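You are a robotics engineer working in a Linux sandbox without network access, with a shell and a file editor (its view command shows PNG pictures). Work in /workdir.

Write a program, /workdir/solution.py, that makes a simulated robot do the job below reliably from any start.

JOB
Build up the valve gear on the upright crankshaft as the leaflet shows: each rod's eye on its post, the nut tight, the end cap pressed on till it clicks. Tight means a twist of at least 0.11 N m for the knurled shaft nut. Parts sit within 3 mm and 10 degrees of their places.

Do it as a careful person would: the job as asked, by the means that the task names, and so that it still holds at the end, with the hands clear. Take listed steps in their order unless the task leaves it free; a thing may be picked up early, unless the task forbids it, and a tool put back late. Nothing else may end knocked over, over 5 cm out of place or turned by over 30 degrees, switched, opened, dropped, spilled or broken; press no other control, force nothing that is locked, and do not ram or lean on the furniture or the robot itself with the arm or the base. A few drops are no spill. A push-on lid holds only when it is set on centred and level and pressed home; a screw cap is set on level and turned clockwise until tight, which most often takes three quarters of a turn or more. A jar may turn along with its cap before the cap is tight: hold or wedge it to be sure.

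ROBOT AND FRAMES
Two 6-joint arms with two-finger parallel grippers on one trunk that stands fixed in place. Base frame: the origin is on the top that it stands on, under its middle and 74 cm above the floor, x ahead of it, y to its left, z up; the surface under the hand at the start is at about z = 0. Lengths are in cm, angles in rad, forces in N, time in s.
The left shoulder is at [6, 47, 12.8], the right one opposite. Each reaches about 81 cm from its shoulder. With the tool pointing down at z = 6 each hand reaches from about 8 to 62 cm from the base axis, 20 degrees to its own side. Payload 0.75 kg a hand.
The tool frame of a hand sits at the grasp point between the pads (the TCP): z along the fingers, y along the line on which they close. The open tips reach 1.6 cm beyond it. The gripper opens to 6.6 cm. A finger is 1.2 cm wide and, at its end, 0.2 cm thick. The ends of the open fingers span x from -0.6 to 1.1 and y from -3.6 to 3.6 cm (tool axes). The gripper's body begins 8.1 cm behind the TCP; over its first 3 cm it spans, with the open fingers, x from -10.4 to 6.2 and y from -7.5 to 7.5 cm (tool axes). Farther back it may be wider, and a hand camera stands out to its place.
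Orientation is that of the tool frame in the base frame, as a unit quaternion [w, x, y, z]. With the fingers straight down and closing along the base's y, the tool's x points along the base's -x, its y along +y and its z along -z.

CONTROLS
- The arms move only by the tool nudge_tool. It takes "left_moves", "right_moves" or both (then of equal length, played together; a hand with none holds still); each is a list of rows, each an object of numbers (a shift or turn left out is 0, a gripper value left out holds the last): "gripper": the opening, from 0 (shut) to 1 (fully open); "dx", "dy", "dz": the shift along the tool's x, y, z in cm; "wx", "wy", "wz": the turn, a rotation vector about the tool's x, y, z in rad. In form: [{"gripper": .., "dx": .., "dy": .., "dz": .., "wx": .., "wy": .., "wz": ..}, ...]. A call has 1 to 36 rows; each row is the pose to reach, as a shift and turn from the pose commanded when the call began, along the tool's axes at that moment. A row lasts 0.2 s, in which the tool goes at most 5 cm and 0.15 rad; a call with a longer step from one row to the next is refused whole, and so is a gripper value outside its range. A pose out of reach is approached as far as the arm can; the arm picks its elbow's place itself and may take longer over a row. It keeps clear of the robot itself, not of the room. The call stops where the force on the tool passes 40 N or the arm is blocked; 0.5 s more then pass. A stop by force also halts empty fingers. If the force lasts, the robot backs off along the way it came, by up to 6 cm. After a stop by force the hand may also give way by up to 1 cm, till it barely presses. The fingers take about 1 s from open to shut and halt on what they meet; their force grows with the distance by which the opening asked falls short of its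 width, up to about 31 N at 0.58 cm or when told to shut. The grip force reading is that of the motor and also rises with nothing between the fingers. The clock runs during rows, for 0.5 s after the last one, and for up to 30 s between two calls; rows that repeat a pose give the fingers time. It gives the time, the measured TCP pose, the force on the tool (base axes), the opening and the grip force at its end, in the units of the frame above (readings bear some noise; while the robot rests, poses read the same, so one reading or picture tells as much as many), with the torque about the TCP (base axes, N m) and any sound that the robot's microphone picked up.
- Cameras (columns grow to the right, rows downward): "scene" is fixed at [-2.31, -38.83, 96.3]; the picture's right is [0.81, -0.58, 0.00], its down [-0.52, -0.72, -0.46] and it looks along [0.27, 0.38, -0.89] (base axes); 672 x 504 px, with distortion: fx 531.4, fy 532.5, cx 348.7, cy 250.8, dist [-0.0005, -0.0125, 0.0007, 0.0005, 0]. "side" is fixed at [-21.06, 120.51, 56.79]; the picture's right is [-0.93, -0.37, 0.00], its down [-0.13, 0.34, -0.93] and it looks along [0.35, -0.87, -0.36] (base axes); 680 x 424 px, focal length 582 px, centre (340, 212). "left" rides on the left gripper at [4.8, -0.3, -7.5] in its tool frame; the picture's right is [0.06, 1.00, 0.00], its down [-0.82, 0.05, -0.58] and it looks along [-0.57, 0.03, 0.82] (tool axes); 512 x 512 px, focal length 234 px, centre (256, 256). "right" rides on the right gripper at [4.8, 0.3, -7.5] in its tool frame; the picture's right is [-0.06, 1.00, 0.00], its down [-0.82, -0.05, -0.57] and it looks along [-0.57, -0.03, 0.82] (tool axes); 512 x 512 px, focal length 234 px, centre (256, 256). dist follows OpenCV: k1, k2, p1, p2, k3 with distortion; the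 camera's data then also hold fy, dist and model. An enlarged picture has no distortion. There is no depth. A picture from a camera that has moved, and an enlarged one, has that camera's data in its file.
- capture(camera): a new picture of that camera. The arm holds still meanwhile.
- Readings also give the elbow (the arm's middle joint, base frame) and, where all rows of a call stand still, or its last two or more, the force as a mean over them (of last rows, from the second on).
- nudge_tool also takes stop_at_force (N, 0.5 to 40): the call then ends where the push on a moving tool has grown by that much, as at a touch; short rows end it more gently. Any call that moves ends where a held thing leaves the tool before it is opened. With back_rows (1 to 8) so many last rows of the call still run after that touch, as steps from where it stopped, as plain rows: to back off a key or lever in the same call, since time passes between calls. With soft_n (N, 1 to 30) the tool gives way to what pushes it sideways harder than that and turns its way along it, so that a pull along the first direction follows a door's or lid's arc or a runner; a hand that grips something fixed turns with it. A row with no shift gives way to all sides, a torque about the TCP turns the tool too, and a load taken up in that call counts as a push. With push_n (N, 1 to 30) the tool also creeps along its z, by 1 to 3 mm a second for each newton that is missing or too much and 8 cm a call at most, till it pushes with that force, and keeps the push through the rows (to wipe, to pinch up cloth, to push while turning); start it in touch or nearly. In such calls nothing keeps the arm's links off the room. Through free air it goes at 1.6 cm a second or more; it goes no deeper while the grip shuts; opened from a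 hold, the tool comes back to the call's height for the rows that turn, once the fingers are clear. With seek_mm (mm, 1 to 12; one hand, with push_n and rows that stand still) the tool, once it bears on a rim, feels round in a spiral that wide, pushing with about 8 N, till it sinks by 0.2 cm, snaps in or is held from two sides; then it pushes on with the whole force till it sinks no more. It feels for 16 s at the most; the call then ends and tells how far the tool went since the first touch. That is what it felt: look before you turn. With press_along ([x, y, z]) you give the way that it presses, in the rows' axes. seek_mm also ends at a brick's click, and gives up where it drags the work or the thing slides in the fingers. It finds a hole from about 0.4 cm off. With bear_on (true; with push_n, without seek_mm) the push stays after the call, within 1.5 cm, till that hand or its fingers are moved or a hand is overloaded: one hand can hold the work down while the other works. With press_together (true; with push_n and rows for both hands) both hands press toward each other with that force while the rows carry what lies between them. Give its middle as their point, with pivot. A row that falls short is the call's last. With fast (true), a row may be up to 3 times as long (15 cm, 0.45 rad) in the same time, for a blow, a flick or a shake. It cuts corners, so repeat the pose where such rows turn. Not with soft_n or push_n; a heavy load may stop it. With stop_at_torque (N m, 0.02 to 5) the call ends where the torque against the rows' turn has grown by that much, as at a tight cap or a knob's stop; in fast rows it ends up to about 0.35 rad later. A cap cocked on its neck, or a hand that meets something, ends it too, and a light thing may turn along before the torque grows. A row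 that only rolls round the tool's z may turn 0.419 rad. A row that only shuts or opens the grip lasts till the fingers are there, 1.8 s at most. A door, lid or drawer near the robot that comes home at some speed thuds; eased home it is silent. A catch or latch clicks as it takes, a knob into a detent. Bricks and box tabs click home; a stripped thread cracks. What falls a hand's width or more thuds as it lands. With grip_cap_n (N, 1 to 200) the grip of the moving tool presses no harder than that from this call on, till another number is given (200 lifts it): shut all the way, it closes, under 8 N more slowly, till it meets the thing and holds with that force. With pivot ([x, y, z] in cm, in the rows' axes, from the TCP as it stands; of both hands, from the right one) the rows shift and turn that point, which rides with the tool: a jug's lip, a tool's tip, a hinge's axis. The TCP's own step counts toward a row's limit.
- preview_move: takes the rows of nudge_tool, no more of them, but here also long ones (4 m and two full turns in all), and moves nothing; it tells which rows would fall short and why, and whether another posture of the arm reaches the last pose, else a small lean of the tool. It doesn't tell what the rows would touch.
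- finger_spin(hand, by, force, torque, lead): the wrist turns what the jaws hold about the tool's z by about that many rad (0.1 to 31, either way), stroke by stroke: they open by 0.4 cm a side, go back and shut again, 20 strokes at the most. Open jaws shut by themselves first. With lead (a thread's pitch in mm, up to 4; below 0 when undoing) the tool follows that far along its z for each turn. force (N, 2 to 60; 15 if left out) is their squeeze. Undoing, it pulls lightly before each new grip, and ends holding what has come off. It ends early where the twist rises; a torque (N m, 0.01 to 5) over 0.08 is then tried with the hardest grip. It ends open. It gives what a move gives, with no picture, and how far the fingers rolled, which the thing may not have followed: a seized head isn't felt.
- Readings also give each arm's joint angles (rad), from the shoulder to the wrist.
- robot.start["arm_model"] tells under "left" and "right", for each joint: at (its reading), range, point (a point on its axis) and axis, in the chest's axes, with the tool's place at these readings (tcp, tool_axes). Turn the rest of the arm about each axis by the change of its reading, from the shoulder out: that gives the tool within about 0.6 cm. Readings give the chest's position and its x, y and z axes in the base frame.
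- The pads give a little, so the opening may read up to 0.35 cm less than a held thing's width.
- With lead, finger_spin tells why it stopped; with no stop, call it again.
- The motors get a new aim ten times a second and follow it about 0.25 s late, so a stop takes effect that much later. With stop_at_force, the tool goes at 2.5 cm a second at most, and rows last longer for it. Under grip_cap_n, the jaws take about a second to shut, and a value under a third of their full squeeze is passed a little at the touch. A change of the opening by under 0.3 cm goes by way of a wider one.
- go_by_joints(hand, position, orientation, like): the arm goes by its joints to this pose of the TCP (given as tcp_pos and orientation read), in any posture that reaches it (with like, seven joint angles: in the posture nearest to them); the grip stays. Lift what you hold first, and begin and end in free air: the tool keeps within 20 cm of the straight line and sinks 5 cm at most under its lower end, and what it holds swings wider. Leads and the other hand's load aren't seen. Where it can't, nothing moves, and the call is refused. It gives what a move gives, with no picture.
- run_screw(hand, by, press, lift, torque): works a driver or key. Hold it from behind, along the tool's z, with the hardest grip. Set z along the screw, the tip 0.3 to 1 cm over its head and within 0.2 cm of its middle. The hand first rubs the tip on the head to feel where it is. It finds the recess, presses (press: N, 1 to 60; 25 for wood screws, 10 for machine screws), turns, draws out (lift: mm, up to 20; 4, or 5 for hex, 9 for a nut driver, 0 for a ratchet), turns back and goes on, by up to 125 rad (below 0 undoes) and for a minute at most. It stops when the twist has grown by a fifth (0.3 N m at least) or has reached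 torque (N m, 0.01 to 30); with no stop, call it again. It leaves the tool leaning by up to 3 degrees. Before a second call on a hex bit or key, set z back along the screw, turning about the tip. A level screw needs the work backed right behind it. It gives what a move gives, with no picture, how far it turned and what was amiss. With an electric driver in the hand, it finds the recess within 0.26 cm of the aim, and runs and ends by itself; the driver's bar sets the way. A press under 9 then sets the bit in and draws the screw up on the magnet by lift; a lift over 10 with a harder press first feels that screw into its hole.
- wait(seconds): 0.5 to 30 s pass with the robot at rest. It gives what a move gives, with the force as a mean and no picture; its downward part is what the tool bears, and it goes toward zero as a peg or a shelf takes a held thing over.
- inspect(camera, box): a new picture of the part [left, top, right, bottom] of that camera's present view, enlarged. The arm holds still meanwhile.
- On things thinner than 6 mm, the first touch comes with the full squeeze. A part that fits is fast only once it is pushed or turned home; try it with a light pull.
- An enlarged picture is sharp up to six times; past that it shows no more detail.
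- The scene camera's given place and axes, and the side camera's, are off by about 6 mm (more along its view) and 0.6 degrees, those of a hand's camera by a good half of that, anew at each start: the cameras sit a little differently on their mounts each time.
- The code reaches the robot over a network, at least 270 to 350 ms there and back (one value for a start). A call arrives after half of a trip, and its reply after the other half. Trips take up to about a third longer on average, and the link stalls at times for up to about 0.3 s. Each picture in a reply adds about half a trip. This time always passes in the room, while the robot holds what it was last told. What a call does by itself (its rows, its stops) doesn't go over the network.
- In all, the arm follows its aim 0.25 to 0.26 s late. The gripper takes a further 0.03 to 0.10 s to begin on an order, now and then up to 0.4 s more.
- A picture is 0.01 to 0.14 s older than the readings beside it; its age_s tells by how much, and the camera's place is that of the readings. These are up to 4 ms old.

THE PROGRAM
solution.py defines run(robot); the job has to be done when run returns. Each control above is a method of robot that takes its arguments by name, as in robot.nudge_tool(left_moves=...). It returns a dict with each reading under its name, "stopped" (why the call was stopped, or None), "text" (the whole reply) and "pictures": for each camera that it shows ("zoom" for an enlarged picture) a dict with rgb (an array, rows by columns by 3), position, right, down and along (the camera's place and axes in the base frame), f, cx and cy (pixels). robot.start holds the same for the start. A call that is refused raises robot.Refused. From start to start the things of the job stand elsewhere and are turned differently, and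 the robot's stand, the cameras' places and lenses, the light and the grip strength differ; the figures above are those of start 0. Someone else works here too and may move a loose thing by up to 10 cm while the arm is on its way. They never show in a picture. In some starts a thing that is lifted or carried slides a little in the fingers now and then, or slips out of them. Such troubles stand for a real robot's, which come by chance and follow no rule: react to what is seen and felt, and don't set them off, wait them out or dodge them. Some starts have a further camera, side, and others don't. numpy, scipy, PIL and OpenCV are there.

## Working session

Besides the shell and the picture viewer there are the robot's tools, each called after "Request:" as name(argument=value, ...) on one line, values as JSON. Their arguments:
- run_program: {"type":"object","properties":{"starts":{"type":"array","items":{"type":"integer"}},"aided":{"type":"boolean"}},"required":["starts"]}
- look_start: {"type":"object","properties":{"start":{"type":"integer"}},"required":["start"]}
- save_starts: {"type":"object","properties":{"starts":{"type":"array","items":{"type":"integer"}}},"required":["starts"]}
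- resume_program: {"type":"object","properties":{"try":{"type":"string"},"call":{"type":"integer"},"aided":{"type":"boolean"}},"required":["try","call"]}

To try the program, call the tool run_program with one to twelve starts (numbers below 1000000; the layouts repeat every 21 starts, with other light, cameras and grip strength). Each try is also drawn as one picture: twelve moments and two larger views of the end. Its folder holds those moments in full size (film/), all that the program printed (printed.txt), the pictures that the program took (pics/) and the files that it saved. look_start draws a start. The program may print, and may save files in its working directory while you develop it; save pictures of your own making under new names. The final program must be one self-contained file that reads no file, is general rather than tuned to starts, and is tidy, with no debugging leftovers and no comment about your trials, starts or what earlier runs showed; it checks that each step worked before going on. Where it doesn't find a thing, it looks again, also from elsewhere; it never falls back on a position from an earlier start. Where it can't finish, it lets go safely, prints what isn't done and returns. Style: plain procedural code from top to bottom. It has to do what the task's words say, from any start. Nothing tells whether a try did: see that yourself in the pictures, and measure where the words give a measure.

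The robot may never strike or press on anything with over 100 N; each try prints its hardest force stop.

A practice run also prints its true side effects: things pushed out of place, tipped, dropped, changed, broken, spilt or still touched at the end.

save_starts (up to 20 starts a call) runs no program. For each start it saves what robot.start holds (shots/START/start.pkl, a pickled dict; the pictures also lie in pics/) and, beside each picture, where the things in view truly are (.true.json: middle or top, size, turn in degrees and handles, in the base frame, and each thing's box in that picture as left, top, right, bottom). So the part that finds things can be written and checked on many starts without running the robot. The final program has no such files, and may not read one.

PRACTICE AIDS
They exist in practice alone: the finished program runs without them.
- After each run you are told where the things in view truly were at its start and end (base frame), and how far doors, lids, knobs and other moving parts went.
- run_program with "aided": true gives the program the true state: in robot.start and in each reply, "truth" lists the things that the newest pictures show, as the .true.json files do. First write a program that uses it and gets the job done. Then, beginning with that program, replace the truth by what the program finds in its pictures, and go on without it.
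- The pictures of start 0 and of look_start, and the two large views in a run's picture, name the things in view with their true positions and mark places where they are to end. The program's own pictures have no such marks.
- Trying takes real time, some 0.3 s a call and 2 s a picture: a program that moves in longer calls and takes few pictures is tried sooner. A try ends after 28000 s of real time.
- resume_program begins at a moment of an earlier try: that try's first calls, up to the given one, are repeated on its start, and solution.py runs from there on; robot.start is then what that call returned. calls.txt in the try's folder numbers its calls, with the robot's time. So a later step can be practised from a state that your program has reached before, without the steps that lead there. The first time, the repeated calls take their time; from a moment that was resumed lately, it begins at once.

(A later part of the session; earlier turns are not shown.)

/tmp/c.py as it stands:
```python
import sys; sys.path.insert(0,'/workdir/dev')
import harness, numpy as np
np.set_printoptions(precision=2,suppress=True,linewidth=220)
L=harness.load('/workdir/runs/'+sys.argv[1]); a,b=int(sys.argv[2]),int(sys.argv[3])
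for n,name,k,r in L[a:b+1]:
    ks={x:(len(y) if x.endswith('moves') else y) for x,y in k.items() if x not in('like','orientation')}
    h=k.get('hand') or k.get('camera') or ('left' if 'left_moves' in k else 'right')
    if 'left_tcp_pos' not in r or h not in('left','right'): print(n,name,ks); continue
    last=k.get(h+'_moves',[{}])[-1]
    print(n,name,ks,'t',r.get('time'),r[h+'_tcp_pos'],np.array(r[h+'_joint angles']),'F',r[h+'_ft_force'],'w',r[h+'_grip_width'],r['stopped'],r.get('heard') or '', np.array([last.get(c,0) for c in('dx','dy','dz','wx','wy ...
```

```bash
cd /workdir; cat dev/src/e_travel.py dev/src/g_survey.py
```

```text
# ---------------------------------------------------------------- keeping clear of things

TRAVEL_HEIGHT = 25.0


def grid(xs, ys, zs):
    return np.stack(np.meshgrid(xs, ys, zs), -1).reshape(-1, 3)


HAND_BODY = np.vstack([grid([-2.2, 0.2, 2.7], np.linspace(-7.5, 7.5, 11), [-8.1, -11]),
                       grid([4.2, 6.2], [-1.5, 0, 1.5], [-6.8, -9.5]),
                       grid([-4, -6, -8.2, -10.4], [-2.6, -0.9, 0.9, 2.6], [-10, -14]),
                       grid([-3.5, 0, 3.5], [-3.5, 0, 3.5], [-14, -17, -20, -23])])


def finger_points(opening):
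    points = grid([-0.4, 0.9], [0, 0.5, 1], [TIP, 0.8, -0.2, -1.5, -3, -4.5, -6, -7.5])
    back = TIP - points[:, 2]
    points[:, 0] += np.sign(points[:, 0]) * 0.1 * back
    points[:, 1] = opening / 2 + 0.1 * back + points[:, 1] * (0.25 + 0.33 * back)
    return np.vstack([points, points * [1, -1, 1]])


def arm_points(hand, q, opening):
    T, elbow, wrist = links(hand, q + state[hand]["errors"][:6])
    forearm = wrist + np.outer(np.linspace(0, 1, 12), elbow - wrist) - 3.5 * UP
    own = [HAND_BODY, finger_points(opening)]
    if state[hand]["holds"]:
        own.append(outline_points(state[hand]["holds"], state[hand]["held"]))
    return np.vstack([apply(T, np.vstack(own)), forearm])


def pillars():
    """Upright cylinders (x, y, radius, bottom, top) round the stand, its rods, and the robot's mast and feet."""
    local = [(0, 0, 0.9, 0, STUD_TOP + 0.6), (0, 0, 3.0, SHAFT_FOOT, SHOULDER_TOP + 0.4), (0, 0, 2.2, 0, SHAFT_FOOT)]
    for x, y, top in POSTS.values():
        local += [(x * k, y * k, 0.9, top - 1 if k < 1 else 0, top + PIN_LENGTH) for k in (0.5, 0.75, 1)]
    local = np.array(local)
    local[:, :2] = apply(state["stand"], np.c_[local[:, :2], local[:, 3]])[:, :2]
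    return np.vstack([local, [(0, 0, 3.0, 0, 100), (0, 0, 6.2, 0, 9), (6, 47, 7.0, 0, 12), (6, -47, 7.0, 0, 12)]])


def clearance(hand, q, opening=FULL_OPENING, floor=None):
    """How far the arm stays from the stand, the mast, the leaflet, the walls and a given height, and its body from the trays."""
    points, around = arm_points(hand, q, opening), pillars()
    beside = np.hypot(points[:, :1] - around[:, 0], points[:, 1:2] - around[:, 1]) - around[:, 2]
    above = np.maximum(points[:, 2:] - around[:, 4], around[:, 3] - points[:, 2:])
    gaps = np.where((beside > 0) & (above > 0), np.hypot(beside, above), np.maximum(beside, above))
    x, y, z = apply(inv(state["leaflet"]), points).T
    leaflet = np.max([z * np.sin(LEAFLET_LEAN) - x * np.cos(LEAFLET_LEAN), -x, abs(y) - 21, z - 26.5], axis=0) - 0.6
    waist, shoulder = q[:2] + state[hand]["errors"][:2]
    elbow_out = 30 * np.sin(-shoulder) * np.sin(waist) + 5.5 * abs(np.cos(waist)) + 2 * abs(np.sin(waist))
    walls = min(points[:, 1].min() + 53, 2 * (8.6 - elbow_out) + 20 * (hand == "left"))
    gap = min(gaps.min(), leaflet.min(), walls, points[:len(HAND_BODY), 2].min() - 1.2)
    return gap if floor is None else min(gap, points[:, 2].min() - floor)


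def effort(a, b):
    return (abs(b - a) * [1.4, 1.4, 1.1, 1, 1, 0.6]).max() + 0.1 * abs(b - a).sum()


def some_posture(hand, start, goal, dice):
    """A random posture with the fingers more or less down, its waist and wrist roll between those of two others."""
    while True:
        waist, roll = (start + (goal - start) * np.clip(dice.uniform(-0.7, 1.7, 6), 0, 1))[[0, 5]]
        way = about_z(-SIDE[hand] * (waist + dice.normal(0, 0.05)))[:, 0]
        place = np.r_[(SHOULDER[hand] + dice.uniform(22, 55) * way)[:2], dice.uniform(9, 32)]
        q = solve(hand, hand_down(hand, place, np.arctan2(-way[1], -way[0]), dice.uniform(-0.4, 0.7)))
        if q is not None:
            return np.r_[q[:5], roll]


def route(hand, start, goal, margin=2.5):
    """Postures to go through, joint by joint, so that the arm keeps clear of things; None if there are none."""
    opening, dice = state[hand]["width"], state["dice"]
    room = lambda q: clearance(hand, q, opening, floor=2.5)
    tight = [(q, room(q)) for q in (start, goal)]

    def clear(a, b):
        count = int(effort(a, b) / 0.06) + 2
        for i in sorted(range(1, count + 1), key=lambda i: i * 0.618 % 1):
            q = a + (b - a) * i / count
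            if room(q) < min(margin, *(gap - 0.2 + 1.6 * margin * effort(end, q) for end, gap in tight)):
                return False
        return True

    def shortened(path):
        far = next(i for i in range(len(path) - 1, 0, -1) if i == 1 or clear(path[0], path[i]))
        return [path[far]] + (shortened(path[far:]) if far < len(path) - 1 else [])

    if clear(start, goal):
        return [goal]
    vias = sorted((some_posture(hand, start, goal, dice) for _ in range(150)), key=lambda q: effort(start, q) + effort(q, goal))
    for via in vias[:60]:
        if clear(start, via) and clear(via, goal):
            return [via, goal]
    trees = [[start]], [[goal]]
    for attempt in range(1200):
        grown, other, wish = trees[attempt % 2], trees[1 - attempt % 2], some_posture(hand, start, goal, dice)
        branch = min(grown, key=lambda path: effort(path[-1], wish))
        q = branch[-1] + (wish - branch[-1]) * min(1, dice.uniform(0.1, 0.8) / effort(branch[-1], wish))
        if clear(branch[-1], q):
            grown.append(branch + [q])
            meeting = min(other, key=lambda path: effort(path[-1], q))
            if clear(q, meeting[-1]):
                return shortened((branch + [q] + meeting[::-1])[::1 - 2 * (attempt % 2)])
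    return None


def travel(hand, goal):
    """Goes by a clear way to the joint readings goal; more gently with a part in the fingers, the arm stretched or little room."""
    roomy = route(hand, state[hand]["q"], goal)
    path = roomy or route(hand, state[hand]["q"], goal, 1.2)
    if path is None:
        raise Trouble("no clear way for the %s arm" % hand)
    for q in path:
        if state[hand]["holds"] or min(q[2], state[hand]["q"][2]) < 1.0 or not roomy:
            follow(hand, [q], 3.0 if roomy else 1.5)
        else:
            swing(hand, q)


def gets_to(hand, goal):
    """Tries to take an empty hand to the joint readings goal; returns whether it got there."""
    try:
        travel(hand, goal)
    except Trouble:
        swing(hand, state[hand]["q"])
        return False
    return True


def park(hand):
    home = hand_down(hand, (40, 37 * SIDE[hand], TRAVEL_HEIGHT), np.pi)
    if norm((tool_pose(hand) - home)[:3, 3]) > 4:
        travel(hand, solve(hand, home))


def make_way(hand):
    park(HANDS[1 - HANDS.index(hand)])


# ---------------------------------------------------------------- finding and measuring the parts

def flat_scores(picture, model, T):
    """For each turn of a part about its axis, in steps of 3 degrees, how clearly the picture has the bore's flat there."""
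    a, radii = np.radians(np.arange(0, 360, 3)), np.arange(0.42, 0.7, 0.01)
    points = np.stack([np.outer(np.cos(a), radii), np.outer(np.sin(a), radii), np.full((120, len(radii)), model["height"])], -1)
    view = np.log(tones_at(picture, apply(T, points), 1.4))
    slope = norm(np.gradient(view, axis=1), axis=2)
    slope = slope / (slope.max(1, keepdims=True) + 0.02)
    span = np.arange(-11, 12)
    columns = np.rint((BORE_FLAT / np.cos(np.radians(3 * span)) - 0.42) / 0.01).astype(int)
    rows = (np.arange(120)[:, None] + 60 + span) % 120
    return (slope[rows, columns] - slope[:, 18:23].max(1)[rows]).mean(1)


def measure(picture, camera, name, guess, span, turns, prior, covered=None, about_ring=False):
    """Searches round a guess for a part, up to span away and at the given turns; returns its pose and score."""
    model = PARTS[name]
    local, centre = inv(guess) @ camera, np.r_[(0, 0) if about_ring else model["centre"], model["height"]]
    size = 160
    cell = max(2.2 * (span + model["radius"] + 3 * about_ring) / size, 0.04)
    spectrum = smooth_spectrum(plan_view(picture, local, centre, size, cell, covered), max(0.7, 0.05 / cell))
    ticks = (np.arange(size) - size // 2) * cell
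    near = np.hypot(*np.meshgrid(ticks, ticks)) <= span
    found = []
    for yaw in [0] if model["even"] else turns:
        place = pose(centre) @ upright(0, 0, 0, yaw) @ pose(-centre)
        scores = match_map(spectrum, model, local, centre, place, cell) * near
        row, column = np.unravel_index(scores.argmax(), scores.shape)
        found.append((scores.max(), shifted(place, (ticks[column], ticks[row], 0))))
    T = inv(local) @ max(found, key=lambda f: f[0])[1]
    scale = picture["f"] / T[2, 3]
    step = max(0.04, 5 / scale)
    T, score, _ = fit([picture], model, T, np.clip(0.1 * scale, 4, 14), step, prior, covered, 2.0)
    if model["keyed"] and not model["centre"].any() and len(turns) > 12:
        T = T @ upright(0, 0, 0, np.radians(3 * flat_scores(picture, model, T).argmax()))
    T, score, _ = fit([picture], model, T, 4, step, prior, covered)
    return camera @ T, score


def likeness(picture, camera, name, T, covered):
    """How well the picture has both a part's outline and its inner marks, in their place and direction."""
    model, local, size, cell = PARTS[name], inv(T) @ camera, 160, 0.07
    centre = np.r_[model["centre"], model["height"]]
    spectrum = smooth_spectrum(plan_view(picture, local, centre, size, cell, covered), 0.5)
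    with_edges = lambda which: {**model, "solids": [(*solid[:3], which) for solid in model["solids"]]}
    halves = ({**model, "marks": []}, with_edges("")) if model["marks"] else (with_edges("tb"), with_edges("s"))
    shares = [match_map(spectrum, half, local, centre, np.eye(4), cell)[size // 2, size // 2] for half in halves]
    return np.sqrt(np.maximum(shares, 0).prod())


def colour_of(picture, camera, name, T):
    model = PARTS[name]
    points = around((*model["centre"], 0.7 * model["height"]), model["face"])
    points = grid(np.linspace(2.4, 4.6, 6), [-0.15, 0.15], [0.8]) if model["length"] else points
    r, g, b = np.median(tones_at(picture, apply(inv(camera) @ T, points)[None], 0.7)[0], 0) - 25
    if g > 1.25 * r + 8:
        return "green"
    return "glare" if min(r, g) > 220 else "gold" if r - b > 0.19 * (r + b) + 8 else "dark" if r < 70 else "grey"


def has_own_colour(picture, camera, name, T):
    return colour_of(picture, camera, name, T) in PARTS[name]["colours"]


def tumbled_at(name, place, yaw, over):
    """The pose of a part that lies on place, tipped over by that angle with its top toward yaw."""
    T = pose(place, about_z(yaw) @ about_y(over)) @ pose(-middle(name, np.eye(4)))
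    return shifted(T, UP * (place[2] - lowest_point(name, T)))


def posture_maps(picture, camera, covered, name, place, size, cell):
    """For each angle by which a part may be tipped: the poses tried and, at each shift from place, the best one's
    number and the length of the picture's edges that it explains."""
    plane = place + UP * 0.8
    spectrum = smooth_spectrum(plan_view(picture, camera, plane, size, cell, covered), max(0.7, 0.07 / cell))
    for over in (0, 0.35, 0.8, 1.22, 1.57, 1.91, 2.35, 2.8, np.pi):
        poses = [tumbled_at(name, place, yaw, over) for yaw in np.radians(np.arange(0, 360, 15 if 0 < over < 3 else 360))]
        fields = [stamp(TUMBLED[name], camera, plane, T, size, cell) for T in poses]
        scores = np.array([fft.ifft2(spectrum * np.conj(fft.fft2(field))).real - 0.2 * np.count_nonzero(field) for field in fields])
        yield poses, scores.argmax(0), scores.max(0) * cell


def right_way_round(picture, camera, name, T):
    """Of the two poses that give the same outline: the flywheel is alike on both faces, the coupling has pins on its top."""
    other = T @ pose(UP * PARTS[name]["height"], HEAD_DOWN)
    if name == "coupling":
        facing, away = sorted((T, other), key=lambda T: -T[:3, 2] @ (camera[:3, 3] - middle(name, T)))
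        r, _, b = tones_at(picture, apply(inv(camera) @ facing, ring(0, 0, 1.225, 1.0, 0.05)[0])[None], 1.4)[0].T
        warmth = np.log(r / b)
        return facing if np.percentile(warmth, 96) - np.median(warmth) > 0.15 else away
    return other if name == "flywheel" and T[2, 2] < 0 else T


def posture_of(picture, camera, covered, name, place, span):
    """Searches round a place on the table for a round part in any posture. Takes the one that explains the most edges, with a
    bias toward those in which a part rests by itself; returns it and the share of its edges seen in their weakest direction."""
    model, size = TUMBLED[name], 128
    cell = 2.1 * (span + PARTS[name]["radius"] + 0.4) / size
    ticks, found = (np.arange(size) - size // 2) * cell, []
    near, scale = np.hypot(*np.meshgrid(ticks, ticks)) <= span, picture["f"] / norm(camera[:3, 3] - place)
    for poses, best, scores in posture_maps(picture, camera, covered, name, place, size, cell):
        row, column = np.unravel_index(np.where(near, scores, -np.inf).argmax(), scores.shape)
        T = inv(camera) @ shifted(poses[best[row, column]], (ticks[column], ticks[row], 0))
        T = camera @ fit([picture], model, T, np.clip(0.15 * scale, 4, 14), 0.08, (0.3, 0.3, 0.3, 0.15, 0.15, 0.01), covered)[0]
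        field = stamp(model, camera, middle(name, T), T, 160, 0.05)
        view = fft.ifft2(smooth_spectrum(plan_view(picture, camera, middle(name, T), 160, 0.05, covered), 0.5))
        shares, ways = (fft.ifftshift(view) * np.conj(field)).real[field != 0], field[field != 0]
        least = min(np.average(np.r_[shares, 0], weights=np.r_[abs(ways + way) ** 8, 1]) for way in (1, 1j, -1, -1j))
        explained = (shares - 0.3).sum() * (1.25 if abs(np.sin(2 * tilt(T))) < 0.25 else 1)
        found.append((explained if least > 0.15 else least - 1000, T, least))
    _, T, share = max(found, key=lambda f: f[0])
    return right_way_round(picture, camera, name, T), share


def parts_left():
    return [name for name, _ in STEPS[state["built"]:]]


def sheaves_left():
    return [name for name in parts_left() if name in SHEAVES] or SHEAVES


def renamed(item, name):
    """The same sheave, taken for one whose flat lies another way."""
    old, new = (complex(*PARTS[n]["centre"]) for n in (item["name"], name))
    return {**item, "name": name, "pose": item["pose"] @ upright(0, 0, 0, np.angle(old / new))}


def named_by_flat(picture, camera, item):
    """A sheave under the name that its flat and its colour bear out best."""
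    def support(other):
        scores = flat_scores(picture, PARTS[other["name"]], inv(camera) @ other["pose"])
        return scores[np.arange(-3, 4)].max() + 0.2 * has_own_colour(picture, camera, other["name"], other["pose"])

    return max((renamed(item, name) for name in sheaves_left()), key=support)


def overlap(a, b):
    return any(gap_to_part(p["name"], p["pose"], middle(q["name"], q["pose"])[None, :2])[0] < 0.2 for p, q in ((a, b), (b, a)))


def floor_under(point):
    """The point below on the stand's plate, or else between the heights of the table and a tray's floor."""
    x, y, _ = apply(inv(state["stand"]), point)
    return np.r_[point[:2], PLATE_TOP if -4.8 < x < 7.8 and abs(y) < 9.5 else 0.2]


def ring_candidates(picture, camera, covered, centre, half):
    """Places where the picture has the circles of some part, the clearest first."""
    size, cell, eye = 32 * int(half / 1.6 + 3), 0.1, camera[:3, 3]
    plane = floor_under(centre) + UP
    spectrum, found = smooth_spectrum(plan_view(picture, camera, plane, size, cell, covered), 0.6), []
    for name in [name for name in PARTS if name not in SHEAVES[1:]]:
        z, *radii = PARTS[name]["rings"]
        scale = (eye[2] - plane[2]) / (eye[2] - plane[2] + 1 - z)
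        scores = match_map(spectrum, {"solids": [], "marks": [(0, 0, r * scale, 0) for r in radii]}, camera, plane, pose(plane), cell)
        for row, column in zip(*np.nonzero((scores == ndimage.maximum_filter(scores, 15)) & (scores > 0.38))):
            ray = plane + np.array([column - size // 2, row - size // 2, 0]) * cell - eye
            floor = floor_under(eye + ray)[2]
            place = np.r_[(eye + ray * (floor + z - eye[2]) / ray[2])[:2], floor]
            found.append((scores[row, column] + PARTS[name]["lead"], name, place))
    return sorted(found, key=lambda f: -f[0])[:40]


def doubts(item):
    """How often such a sighting has led to nothing."""
    return sum(old["name"] == item["name"] and overlap(old, item) for old in state["doubted"])


def spot_parts(picture, camera, covered, centre, half):
    """The loose parts that a picture shows round centre."""
    found = []
    for promise, name, place in ring_candidates(picture, camera, covered, centre, half):
        model, is_rod = PARTS[name], PARTS[name]["length"] > 0
        if any(other["score"] > promise + 0.1 and gap_to_part(other["name"], other["pose"], place[None, :2])[0] < 0 for other in found):
            continue
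        guess = pose(place - np.r_[model["centre"], 0] * (not is_rod))
        T, _ = measure(picture, camera, name, guess, 0.5, np.radians(np.arange(0, 360, 5 if is_rod else 20)),
                       (0.3, 0.3, 0.25, 0.01, 0.01, 0.1), covered, is_rod)
        colour = colour_of(picture, camera, name, T)
        item = {"name": name, "pose": upright(*T[:3, 3], heading(T)), "sure": False}
        if name in SHEAVES:
            item = renamed(item, max(sheaves_left(), key=lambda other: colour in PARTS[other]["colours"]))
        match = likeness(picture, camera, name, T, covered) - 0.15 * (doubts(item) + (colour not in PARTS[item["name"]]["colours"]))
        if match > 0.45:
            found = with_part(found, {**item, "score": match + model["lead"]})
    return found


def spot_tumbled(picture, camera, covered, centre, half, name, known):
    """Things round centre, other than the known parts, that may be this round part in some posture."""
    size, cell, found = 32 * int(half / 1.6 + 2), 0.1, []
    scores = np.max([scores for _, _, scores in posture_maps(picture, camera, covered, name, floor_under(centre), size, cell)], 0)
    rows, columns = np.nonzero((scores == ndimage.maximum_filter(scores, 21)) & (scores > 0.8))
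    aside = np.rint(ring(0, 0, (PARTS[name]["radius"] + 0.8) / cell, 0, 1)[0]).astype(int)
    scores[rows, columns] -= 0.7 * scores[(rows[:, None] + aside[:, 1]) % size, (columns[:, None] + aside[:, 0]) % size].max(1)
    places = (np.c_[columns, rows] - size // 2)[np.argsort(-scores[rows, columns])] * cell + centre[:2]
    for other in known:
        places = places[gap_to_part(other["name"], other["pose"], places) > 0]
    for place in places[:6]:
        T, share = posture_of(picture, camera, covered, name, floor_under(np.r_[place, 0]), 0.8)
        item = {"name": name, "pose": T, "sure": False}
        score = share - 0.15 * (doubts(item) + (not has_own_colour(picture, camera, name, T)))
        print('hunch',name,place,'%.2f %.2f %.2f'%(share,score,tilt(T)))
        if score > 0.27 and not any(overlap(item, other) for other in known):
            found.append({**item, "score": score / 2, "stray": True})
    return found


def with_part(items, item):
    """The list with item in place of weaker sightings at its place."""
    rivals = [other for other in items if overlap(other, item)]
    if any(other["sure"] > item["sure"] or other["sure"] == item["sure"] and other["score"] > item["score"] for other in rivals):
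        return items
    return [other for other in items if not overlap(other, item)] + [item]


def forget(item):
    for kind in ("loose", "hunches"):
        state[kind] = [other for other in state[kind] if other is not item]


def note_clutter(picture, camera, covered, centre, half):
    """Notes where on the table the picture shows edges: rims, parts and other things that lie there."""
    size, cell, centre = int(half / 0.125) * 2, 0.125, np.r_[centre[:2], 0.8]
    rows, columns = np.nonzero(abs(plan_view(picture, camera, centre, size, cell, covered)) > 0.75)
    old = state["clutter"]
    seen = apply(inv(camera), np.c_[old, np.full(len(old), centre[2])])
    renewed = inside(picture, pixels(picture, seen)) & ~covered(seen) & (abs(old - centre[:2]).max(1) < half)
    state["clutter"] = np.vstack([old[~renewed], (np.c_[columns, rows] - size // 2) * cell + centre[:2]])


def rims_beside(picture, camera, covered, name, T):
    """Points on the long, sharp, straight edges beside a round part: the rims of trays and of the stand's plate."""
    size, cell, centre, turns = 260, 0.05, np.r_[middle(name, T)[:2], RIM_TOP], np.radians(np.arange(180))
    field = plan_view(picture, camera, centre, size, cell, covered)
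    rows, columns = np.nonzero(abs(field) > 0.15)
    at, value = columns + 1j * rows - size // 2 * (1 + 1j), field[rows, columns]
    keep = abs(at) * cell > PARTS[name]["radius"]
    at, value = at[keep], value[keep]
    agreeing = [(value * np.exp(-2j * a)).real > 0.95 * abs(value) for a in turns]
    turned = [at[use] * np.exp(-1j * a) for a, use in zip(turns, agreeing)]
    lengths = np.array([np.bincount(np.rint(p.real).astype(int) + size, abs(value[use]) * cell, 2 * size)
                        for p, use in zip(turned, agreeing)], float)
    lengths -= ndimage.uniform_filter1d(lengths, 9, axis=1)
    points = np.zeros(0)
    for i, j in zip(*np.nonzero((lengths == ndimage.maximum_filter(lengths, (15, 5))) & (lengths > 1.2))):
        along = turned[i].imag[abs(turned[i].real - (j - size)) < 1]
        if abs(j - size) * cell > PARTS[name]["radius"] - 0.1 and len(np.unique(along // 4)) * 4 * cell > 4.9:
            points = np.r_[points, (j - size + 1j * np.arange(*np.percentile(along, [2, 98]), 3)) * np.exp(1j * turns[i]) * cell]
    return np.c_[points.real, points.imag, np.zeros(len(points))] + centre


def may_be(item, name):
    """A sheave that has not been seen upright from close by may be any sheave."""
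    return item["name"] == name or name in SHEAVES and item["name"] in SHEAVES and (not item["sure"] or tilt(item["pose"]) > 0)


def unaccounted(name):
    """Whether more parts of this kind are still to be put on than have been sighted."""
    kin = SHEAVES if name in SHEAVES else [name]
    return sum(other in kin for other in parts_left()) > sum(item["name"] in kin for item in state["loose"] + state["hunches"])


def overlook(target, turned=0.0, sought=None, half=14):
    """Brings a hand's camera over a place on the table and notes what lies round it, or one sought part in any posture."""
    views = []
    for hand in HANDS:
        for lean in (0, 0.2, -0.25, 0.4, -0.5, 0.6):
            for roll_by in (0, 0.8, -0.8):
                q = viewpoint(hand, target, 32, lean, roll_by + turned, 0, 0.12)
                if q is not None and clearance(hand, q, floor=15) > 2.5:
                    views.append((abs(lean) + 0.1 * abs(roll_by) + 0.01 * norm(target - SHOULDER[hand]), hand, q))
    if not views:
        return
    _, hand, q = min(views, key=lambda view: view[0])
    make_way(hand)
    if state[hand]["width"] < FULL_OPENING - 0.3:
        grip(hand, FULL_OPENING)
    if not gets_to(hand, q):
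        return
    view = photograph(hand, around(target, half), 1.0), camera_pose(hand), behind_work(hand)
    note_clutter(*view, target, half)
    items = spot_parts(*view, target, half)
    for item in items:
        if sought is None or may_be(item, sought) or unaccounted(item["name"]):
            stray = sought is not None and not any(overlap(item, other) and not other.get("stray") for other in state["loose"])
            state["loose"] = with_part(state["loose"], {**item, "stray": stray})
    known = [item for item in state["loose"] if item["score"] > 0.55] + [item for item in items if item["score"] > 0.72]
    if sought in TUMBLED and not any(item["name"] == sought and item.get("stray") for item in known):
        state["hunches"] += spot_tumbled(*view, target, half, sought, known)
    note_survey(hand,view,target,items+state["hunches"])


def table_places(shift=0.0):
    """Places from which the pictures cover all that the hands can reach."""
    return [np.array([x - shift, y + shift, 0.5]) for row, y in enumerate(np.arange(-33.5, 39, 18)) for x in (15, 33, 51)[::(-1) ** row]]


def best_sighting(name):
    """The likeliest loose part of that name; one that has gone astray comes first, as it may lie on another."""
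    items = [item for item in state["loose"] + state["hunches"] if may_be(item, name)]
    return max(items, key=lambda item: (item.get("stray", False), item["name"] == name, item["score"]), default=None)


def plan_search(lost=None):
    """Plans where to look for a part: round the place where one went astray, then everywhere, twice."""
    shifts = () if lost is None else ((0, 0), (9, 9), (-9, 9), (-9, -9), (9, -9))
    state.update(lost=lost, leads=[(np.r_[lost[:2] + shift, 0.5], 0) for shift in shifts],
                 rounds=[(place, turned) for turned, shift in ((1.0, 0), (-1.0, 6)) for place in table_places(shift)])


def find(name):
    """A sighting of a loose part; where one is lacking, goes on with the search."""
    while not best_sighting(name) or state["leads"] and unaccounted(name):
        if not state["rounds"]:
            raise Missing("the %s is not found within reach" % name)
        state["mishap"] = True
        overlook(*(state["leads"] or state["rounds"]).pop(0), name)
    return best_sighting(name)
```

```bash
cd /workdir; cat dev/src/d_models.py | sed -n 1,130p; ls runs/024_start39 runs/024_start39/notes | head -80; cat /tmp/r1.py
```

```text
# ---------------------------------------------------------------- the stand and the parts
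# The stand's frame lies on the table under the shaft, x toward the back post, y toward the left post.
# A part's frame lies under its bore, with the bore's flat toward -x, like the shaft's; a rod's eye is at +x.

SHAFT_RADIUS, SHAFT_FLAT, SHAFT_FOOT, SHOULDER_TOP, STUD_RADIUS, STUD_TOP = 0.595, 0.457, 8.0, 17.1, 0.388, 19.65
POSTS = {"left": (0, 7.6, 9.4), "right": (0, -7.6, 10.6), "back": (6.2, 0, 12.9)}
PLATE_TOP, RIM_TOP, PIN_LENGTH = 1.3, 1.3, 1.2
LEAFLET_LEAN = 0.49
BORE, BORE_FLAT, THROW = 0.624, 0.486, 0.4
PLATE = {"solids": [(box(-4.78, 7.75, -9.46, 9.46), 0, PLATE_TOP, "t"), (disc(0, 0, 1.95), PLATE_TOP, 2.1, "b")], "marks": []}


def flat_ring(radius, flat, z):
    half = np.arccos(flat / radius)
    width = radius * np.sin(half)
    return [(0, 0, radius, z, np.pi + half, 3 * np.pi - half), ((-flat, -width, z), (-flat, width, z))]


def bare_stand():
    half = np.arccos(SHAFT_FLAT / SHAFT_RADIUS)
    a = np.pi + np.linspace(half, 2 * np.pi - half, 30)
    solids = [PLATE["solids"][0], (disc(0, 0, 2.3), PLATE_TOP, 7.7, ""),
              (SHAFT_RADIUS * np.c_[np.cos(a), np.sin(a)], SHAFT_FOOT, SHOULDER_TOP, "s"),
              (disc(0, 0, STUD_RADIUS), SHOULDER_TOP, STUD_TOP - 0.1, "s")]
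    marks = flat_ring(SHAFT_RADIUS, SHAFT_FLAT, SHOULDER_TOP) + [(0, 0, 0.3, STUD_TOP)]
    for x, y, top in POSTS.values():
        solids += [(disc(x, y, 0.54), PLATE_TOP, top, "ts"), (disc(x, y, 0.242), top, top + PIN_LENGTH - 0.11, "s")]
        marks.append((x, y, 0.123, top + PIN_LENGTH))
    return {"solids": solids, "marks": marks}


def part(solids, marks, *, height, width, tips, radius, rings, colours, face=0.87, centre=(0, 0), keyed=False, length=0,
         even=True, lead=0.0, least=0.55):
    """width: between the fingers; tips: the fingertips' height; centre: where they grip; radius: the outline round it;
    rings: a height and the circles there by which it is spotted; face: the radius at which its colour shows;
    even: whether its outline is the same at any turn;
    lead: its head start over parts that look like a piece of it; least: the share of its edges that a fit must find."""
    return {"solids": solids, "marks": marks, "height": height, "width": width, "tips": tips, "radius": radius,
            "rings": rings, "colours": colours.split(), "face": face, "centre": np.array(centre, float), "keyed": keyed,
            "length": length, "even": even, "lead": lead, "least": least}


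def sheave(x, y, colours):
    return part([(disc(x, y, 1.75), 0, 0.2, "t"), (disc(x, y, 1.4), 0.2, 1.2, "tbs")], flat_ring(BORE, BORE_FLAT, 1.2),
                height=1.2, width=2.8, tips=0.45, radius=1.75, rings=(1.2, 1.4), colours=colours, face=1.15, centre=(x, y),
                keyed=True, even=False)


def rod(length, colours):
    shank = np.array([[1.7, -0.575], [length - 0.5, -0.343], [length - 0.5, 0.343], [1.7, 0.575]])
    solids = [(disc(0, 0, 1.8), 0, 0.9, "t"), (disc(length, 0, 0.64), 0, 0.9, "t"), (shank, 0.1, 0.8, "t"),
              (box(-0.77, 0.77, 1.5, 2.37), 0.1, 0.86, "t"), (box(-0.77, 0.77, -2.37, -1.5), 0.1, 0.86, "t")]
    return part(solids, [(0, 0, 1.42, 0.9), (length, 0, 0.288, 0.9)], height=0.9, width=1.05, tips=0.2, radius=length - 2.2,
                rings=(0.9, 1.8, 1.42), colours=colours, centre=(3.0, 0), keyed=True, length=length, even=False)


PARTS = {
    "bush": part([(disc(0, 0, 0.95), 0, 0.95, ""), (disc(0, 0, 1.3), 0.95, 1.16, "t"), (disc(0, 0, 1.26), 1.16, 1.2, "t")],
                 [(0, 0, 0.62, 1.2)], height=1.2, width=2.6, tips=0.5, radius=1.3, rings=(1.2, 1.28, 0.62), colours="gold glare"),
    "bright sheave": sheave(0, THROW, "grey glare"),
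    "black sheave": sheave(0, -THROW, "dark grey"),
    "brass sheave": sheave(THROW, 0, "gold glare"),
    "bronze rod": rod(7.2, "gold glare"),
    "green rod": rod(5.8, "green"),
    "collar": part([(disc(0, 0, 1.975), 0, 0.2, "t"), (disc(0, 0, 1.11), 0.2, 1.06, "tbs"), (disc(0, 0, 1.07), 1.06, 1.1, "t")],
                   [(0, 0, BORE, 1.1)], height=1.1, width=2.2, tips=0.42, radius=2.0, rings=(0.2, 1.975),
                   colours="grey dark glare", lead=0.12),
    "flywheel": part([(disc(0, 0, 2.83), 0, 1.4, "t")], flat_ring(BORE, BORE_FLAT, 1.4) + [(0, 0, 2.255, 1.4), (0, 0, 1.107, 1.4)],
                     height=1.4, width=5.7, tips=0.45, radius=2.85, rings=(1.4, 2.83, 2.255), colours="green", face=1.7,
                     keyed=True, lead=0.2),
    "coupling": part([(disc(0, 0, 1.5), 0, 1.0, "ts")],
                     flat_ring(BORE, BORE_FLAT, 1.0) + [(0, 1.225, 0.162, 1.0), (0, -1.225, 0.162, 1.0)],
                     height=1.0, width=3.0, tips=0.3, radius=1.5, rings=(1.0, 1.5, 0.62), colours="dark grey", keyed=True,
                     even=False),
    "nut": part([(disc(0, 0, 1.122), 0, 1.2, "t")], [(0, 0, 0.43, 1.2)], height=1.2, width=2.25, tips=0.4, radius=1.15,
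                rings=(1.2, 1.11, 0.43), colours="gold glare", face=0.75, least=0.4),
    "cap": part([(disc(0, 0, 0.81), 0, 0.7, "ts"), (disc(0, 0, 0.72), 0.7, 1.15, "")], [(0, 0, 0.658, 1.3)], height=1.6,
                width=1.6, tips=0.25, radius=0.8, rings=(0.8, 0.8), colours="gold glare", face=0.45, lead=-0.05),
}
SHEAVES = ("bright sheave", "brass sheave", "black sheave")


def turned_shape(name, discs, rings=()):
    """A round part with all the edges it may show in any posture: discs (radius, bottom, top) and rings on both faces."""
    x, y = PARTS[name]["centre"]
    return {"solids": [(disc(x, y, r), low, high, "tbs") for r, low, high in discs],
            "marks": [(x, y, r, z) for r in rings for z in (0, PARTS[name]["height"])]}


TUMBLED = {"bush": turned_shape("bush", [(0.95, 0, 0.95), (1.3, 0.95, 1.2)], [0.62]),
           **{name: turned_shape(name, [(1.75, 0, 0.2), (1.4, 0.2, 1.2)]) for name in SHEAVES},
           "collar": turned_shape("collar", [(1.975, 0, 0.2), (1.11, 0.2, 1.1)], [BORE]),
           "flywheel": turned_shape("flywheel", [(2.83, 0, 1.4)], [BORE, 1.107, 2.255]),
           "coupling": turned_shape("coupling", [(1.5, 0, 1.0)], [BORE]),
           "nut": turned_shape("nut", [(0.73, 0, 0.3), (1.122, 0.3, 1.2)], [0.46]),
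           "cap": {"solids": [(disc(0, 0, 0.81), 0, 0.83, "tbs"), (disc(0, 0, 0.78), 0.83, 1.2, "s"), (disc(0, 0, 0.63), 1.2, 1.44, "t")],
                   "marks": [(0, 0, 0.42, 0)]}}
TUMBLED["nut"]["marks"] += [(p, p + 0.8 * UP) for p in ring(0, 0, 1.125, 0.35, 0.5)[0]]

# The leaflet's steps: each part and its pose on the stand.
STEPS = [("bush", upright(0, 0, 8.0)),
         ("bright sheave", upright(0, 0, 9.2)),
         ("bronze rod", upright(0, THROW, 9.4, np.pi / 2)),
         ("black sheave", upright(0, 0, 10.4)),
         ("bronze rod", upright(0, -THROW, 10.6, -np.pi / 2)),
         ("collar", upright(0, 0, 11.6)),
         ("brass sheave", upright(0, 0, 12.7)),
         ("green rod", upright(THROW, 0, 12.9)),
         ("collar", upright(0, 0, 13.9)),
         ("flywheel", upright(0, 0, 15.0)),
         ("coupling", upright(0, 0, 16.4)),
         ("nut", upright(0, 0, 17.45)),
         ("cap", upright(0, 0, 18.85))]


def around(centre, radius, low=0.0, high=0.0):
    points = ring(0, 0, radius, 0, 0.8)[0] + centre
    return np.vstack([points + UP * low, points + UP * high])


def outline_points(name, T):
    model = PARTS[name]
    if model["length"]:
        shank = grid(np.arange(2.6, model["length"], 0.8), [-0.5, 0.5], [0.8])
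        return apply(T, np.vstack([around((0, 0, 0), 2.4, 0, 0.9), shank, around((model["length"], 0, 0), 0.7, 0, 0.9)]))
    return apply(T, around((*model["centre"], 0), model["radius"], 0, model["height"]))


def middle(name, T):
runs/024_start39:
calls.txt
film
film.png
log.pkl
notes
out.txt
pics
printed.txt
solution.py
state_step0.pkl
state_step1.pkl
state_step2.pkl
state_step3.pkl
state_step4.pkl
surveys.pkl

runs/024_start39/notes:
0029_survey.jpg
0031_survey.jpg
0033_survey.jpg
0035_survey.jpg
0037_survey.jpg
0039_survey.jpg
0042_survey.jpg
0044_survey.jpg
0046_survey.jpg
0048_survey.jpg
0050_survey.jpg
0052_survey.jpg
0054_survey.jpg
0056_survey.jpg
0058_survey.jpg
0060_look.jpg
0068_held.jpg
0069_stand.jpg
0084_seat.jpg
0089_look.jpg
0094_look.jpg
0097_look.jpg
0112_stand.jpg
0114_survey.jpg
0116_look.jpg
0116_posture.jpg
0126_held.jpg
0127_stand.jpg
0137_seat.jpg
0141_look.jpg
0154_held.jpg
0155_stand.jpg
0157_held.jpg
0162_seat.jpg
0167_look.jpg
0167_posture.jpg
0180_held.jpg
0181_stand.jpg
0193_seat.jpg
0197_look.jpg
0210_survey.jpg
0212_survey.jpg
0214_survey.jpg
0216_survey.jpg
0218_survey.jpg
0221_survey.jpg
0223_survey.jpg
0225_survey.jpg
0227_survey.jpg
0229_survey.jpg
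0231_survey.jpg
0234_survey.jpg
0237_survey.jpg
0240_survey.jpg
0242_survey.jpg
0244_survey.jpg
0246_survey.jpg
0248_survey.jpg
0250_survey.jpg
0252_survey.jpg
0256_survey.jpg
0258_survey.jpg
import sys; sys.path.insert(0,'/workdir/dev')
from dv import *
import harness, core, dev_tools
core.note=lambda *a,**k:0
run='/workdir/runs/021_start210'
d,_=pickle.load(open(run+'/state_step1.pkl','rb')); state.clear(); state.update(d)
p=harness.pics(run,[171])[0]; take_readings(p['read']); h=p['cam']; state['shunned']=[]
cam=camera_pose(h); it=closer_sighting(p,cam,behind_work(h),dict(name='bright sheave',pose=pose([37.5,5.5,0])))
it['looks']=1; it['rims']=rims_beside(p,cam,behind_work(h),it['name'],it['pose']); state['loose']=[o for o in state['loose'] if not overlap(o,it)]
print(h,state[h]['q'],clearance(h,state[h]['q']),state['stand'][:3,3])
for hand in HANDS:
  for cost,goal in islice(grips(hand,it),4):
    q=solve(hand,shifted(goal,UP*HOVER)); t0=time.time()
    print(hand,'%.2f'%cost,q,'%.2f %.2f'%(clearance(hand,q,4.5),clearance(hand,q,6.6)),[route(hand,state[hand]["q"],q,1.2) is not None for _ in range(2)],'%.1f'%(time.time()-t0))
```

```bash
cd /workdir; cat /tmp/v.py; cat dev/experiments.py | head -120; ls dev
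```

```text
import sys; sys.path.insert(0,'/workdir/dev')
from dv import *
import harness
run=sys.argv[1]; want=[int(a) for a in sys.argv[3:]]; k=int(sys.argv[2])
mont([label(cv2.resize(p['rgb'][:,:,::-1],(k,k)),str(p['n'])) for p in harness.pics('/workdir/runs/'+run,want)],1500//k,k)
"""Development only: practice set-ups in which the hand lets a part go, so that the recovery can be practised."""
import core, numpy as np, dev_tools
from core import *
def let_fall(hand,q):
    name=state[hand]['holds']
    try: follow(hand,[q],1.0,opening=min(PARTS[name]['width']+0.25,6.6))
    except Trouble as e: print(e)
    grip(hand,min(PARTS[name]['width']+0.8,6.6),3); grip(hand,0,6)
    print('DROP',name,held_pose(hand)[:3,3],core.where(name))
    raise Trouble('practice drop')
def practice(on_way,at_stud,seed,skip=()):
    def run(robot):
        rng=np.random.default_rng(seed); done=set(skip); bring,edge=core.bring_over_stud,core.pass_edge
        def bring_(hand,index):
            if index not in done and rng.random()<on_way:
                done.add(index); a=tool_pose(hand); t=rng.uniform(0,0.9)
                for _ in range(60):
                    p=a[:3,3]+t*(state['stand'][:3,3]-a[:3,3])+rng.normal(0,2,3); p[2]=rng.uniform(10,23)
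                    q=solve(hand,hand_down(hand,p,heading(a),rng.choice([-1,1])*rng.uniform(0.1,0.6)))
                    if q is not None and clearance(hand,q)>3: break
                    t*=0.95
                else: return bring(hand,index)
                state['carrier']=hand,state[hand]['held']; travel(hand,q)
                b=solve(hand,shifted(tool_pose(hand),np.r_[rng.normal(0,1.2,2),1]))
                let_fall(hand,q if b is None else b)
            return bring(hand,index)
        def edge_(hand,seat,z,through,tolerance):
            index=state['built']
            if index not in done and rng.random()<at_stud:
                done.add(index); a=rng.uniform(0,6.3)
                off=np.r_[np.cos(a),np.sin(a),0]*(rng.uniform(0,0.5) if z>19 else 0.05)
                carry(hand,shifted(at_height(seat,z+rng.uniform(0.4,1.5)),off)@upright(0,0,0,rng.normal(0,0.15) if z>15 else 0))
                let_fall(hand,state[hand]['q'])
            return edge(hand,seat,z,through,tolerance)
        core.bring_over_stud,core.pass_edge=bring_,edge_
        core.run(robot)
    return run
def flips(names):
    def run(robot):
        begin(robot); get_ready()
        for name in names:
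            index=[n for n,_ in STEPS].index(name); plan_search()
            try:
                item,hand,goal,direct=hover_over(index)
                item['pose']=item['pose']@pose(2*middle(name,np.eye(4))*[0,1,1],HEAD_DOWN)
                hand,goal,_=best_grip(item,index); make_way(hand); grip(hand,6.6); travel(hand,solve(hand,shifted(goal,UP*HOVER)))
                take(hand,item,goal); set_down(hand,index)
            except (Trouble,robot.Refused) as e: print('TROUBLE',e); state['mishap']=True; free_hands(index)
            state['mishap']=True; print('UPSET',name,core.where(name))
            for k in range(3):
                try:
                    item,hand,goal,direct=hover_over(index)
                    print('FLIP',k,name,'%.2f'%tilt(item['pose']),core.where(name))
                    if tilt(item['pose'])==0: break
                    take(hand,item,goal); set_down(hand,index)
                except (Trouble,robot.Refused) as e: print('TROUBLE',e); free_hands(index)
            for it in state['loose']: it['stray']=False
        for h in HANDS: park(h)
    return run
PLAN={**{n:practice(0.6,0,n) for n in range(200,300)},**{n:practice(0,0.55,n) for n in range(300,400)},
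 400:flips(['bright sheave','nut']),401:flips(['collar','black sheave']),402:flips(['coupling','brass sheave']),403:flips(['cap','bush'])}
__pycache__
aided.py
ba.py
build.py
clean.py
clean_018.py
close_test.py
core.py
det0.py
det0_eval.py
det1.py
det2.py
det3.py
dev_tools.py
dv.py
ed.py
experiments.py
gal.py
harness.py
lags.py
leaflets.pkl
lib0.py
looks.py
mont.py
parts_ba.py
plan_test.py
rims.py
src
src_016
src_017
src_018
stand_ba.py
stats.py
undef.py
vis.py
```

```bash
cd /workdir; python3 - <<'E'
import cv2,numpy as np
fs=['0197_look','0210_survey','0212_survey']
ims=[cv2.imread('runs/024_start39/notes/%s.jpg'%f) for f in fs]
ims=[cv2.resize(i,(500,int(500*i.shape[0]/i.shape[1]))) for i in ims]
h=max(i.shape[0] for i in ims)
cv2.imwrite('/tmp/a.png',np.hstack([np.pad(i,((0,h-i.shape[0]),(0,0),(0,0))) for i in ims]))
E
python3 /tmp/c.py 024_start39 196 212
```

```text
196 go_by_joints {'hand': 'left', 'position': [58.477881659366915, 22.02753077599789, 7.931341968138458]} t 399.4 [57.89, 22.21, 6.98] [0.45 0.66 0.   1.14 0.   1.08 0.63] F [-9.2, 4.4, -0.5] w 3.78 None  
197 inspect {'camera': 'left', 'box': [168.68133454779965, 14.9452395576714, 391.1475422510438, 237.41144726091557]}
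198 capture {'camera': 'scene'}
199 nudge_tool {'left_moves': 5} t 404.1 [57.79, 22.3, 3.16] [0.45 0.61 0.   1.39 0.   0.73 0.62] F [10.2, -5.4, -2.7] w 2.08 None  
200 nudge_tool {'left_moves': 4} t 405.8 [57.79, 22.23, 2.74] [0.45 0.62 0.   1.4  0.   0.71 0.62] F [0.4, -0.3, 3.4] w 2.08 None  
201 nudge_tool {'left_moves': 4} t 407.4 [57.7, 22.34, 2.0] [ 0.45  0.62  0.    1.41 -0.    0.69  0.62] F [1.8, -0.8, 3.3] w 2.08 None  
202 nudge_tool {'left_moves': 3} t 408.9 [57.68, 22.28, 1.94] [0.45 0.62 0.   1.41 0.   0.69 0.61] F [-1.3, 1.5, 1.5] w 2.08 None  
203 nudge_tool {'left_moves': 3} t 410.4 [57.71, 22.27, 1.89] [0.45 0.62 0.   1.41 0.01 0.68 0.61] F [-2.5, 0.2, 2.5] w 2.08 None  
204 nudge_tool {'left_moves': 2} t 411.7 [57.72, 22.24, 1.89] [0.45 0.62 0.   1.41 0.01 0.68 0.61] F [1.7, -1.4, -1.1] w 0.0 None  
205 nudge_tool {'left_moves': 2, 'grip_cap_n': 200} t 413.5 [57.8, 22.19, 1.95] [0.45 0.62 0.   1.41 0.01 0.68 0.61] F [4.8, -1.9, -0.1] w 2.1 None  
206 nudge_tool {'left_moves': 6} t 415.6 [57.81, 22.21, 5.86] [0.45 0.57 0.   1.37 0.   0.78 0.61] F [0.2, -0.4, -5.0] w 2.1 None  
207 nudge_tool {'left_moves': 2} t 416.9 [57.81, 22.23, 5.9] [0.45 0.57 0.   1.36 0.   0.78 0.61] F [0.9, -1.8, 0.5] w 6.55 None  
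208 go_by_joints {'hand': 'left', 'position': [55.45618454718327, 25.771608461614537, 13.87415463383256]} t 418.6 [55.12, 25.76, 11.48] [ 0.41  0.56  0.    1.15 -0.    1.29  0.61] F [1.0, 0.1, -4.0] w 6.55 None  
209 nudge_tool {'left_moves': 7} t 420.9 [54.26, 23.82, 24.71] [ 0.45  0.61  0.    0.61 -0.01  1.75  0.  ] F [-11.8, 5.7, -6.8] w 6.55 None  
210 inspect {'camera': 'left', 'box': [106.47357912509113, 0.0, 400.40634590528265, 293.9327667801915]}
211 nudge_tool {'left_moves': 6} t 425.9 [58.51, 33.61, 23.18] [ 0.25  0.41  0.    1.04  0.    1.33 -0.01] F [15.1, -3.6, 5.3] w 6.55 None  
212 inspect {'camera': 'left', 'box': [109.12007813026682, 0.0, 393.2534073113611, 284.1333291810943]}
```

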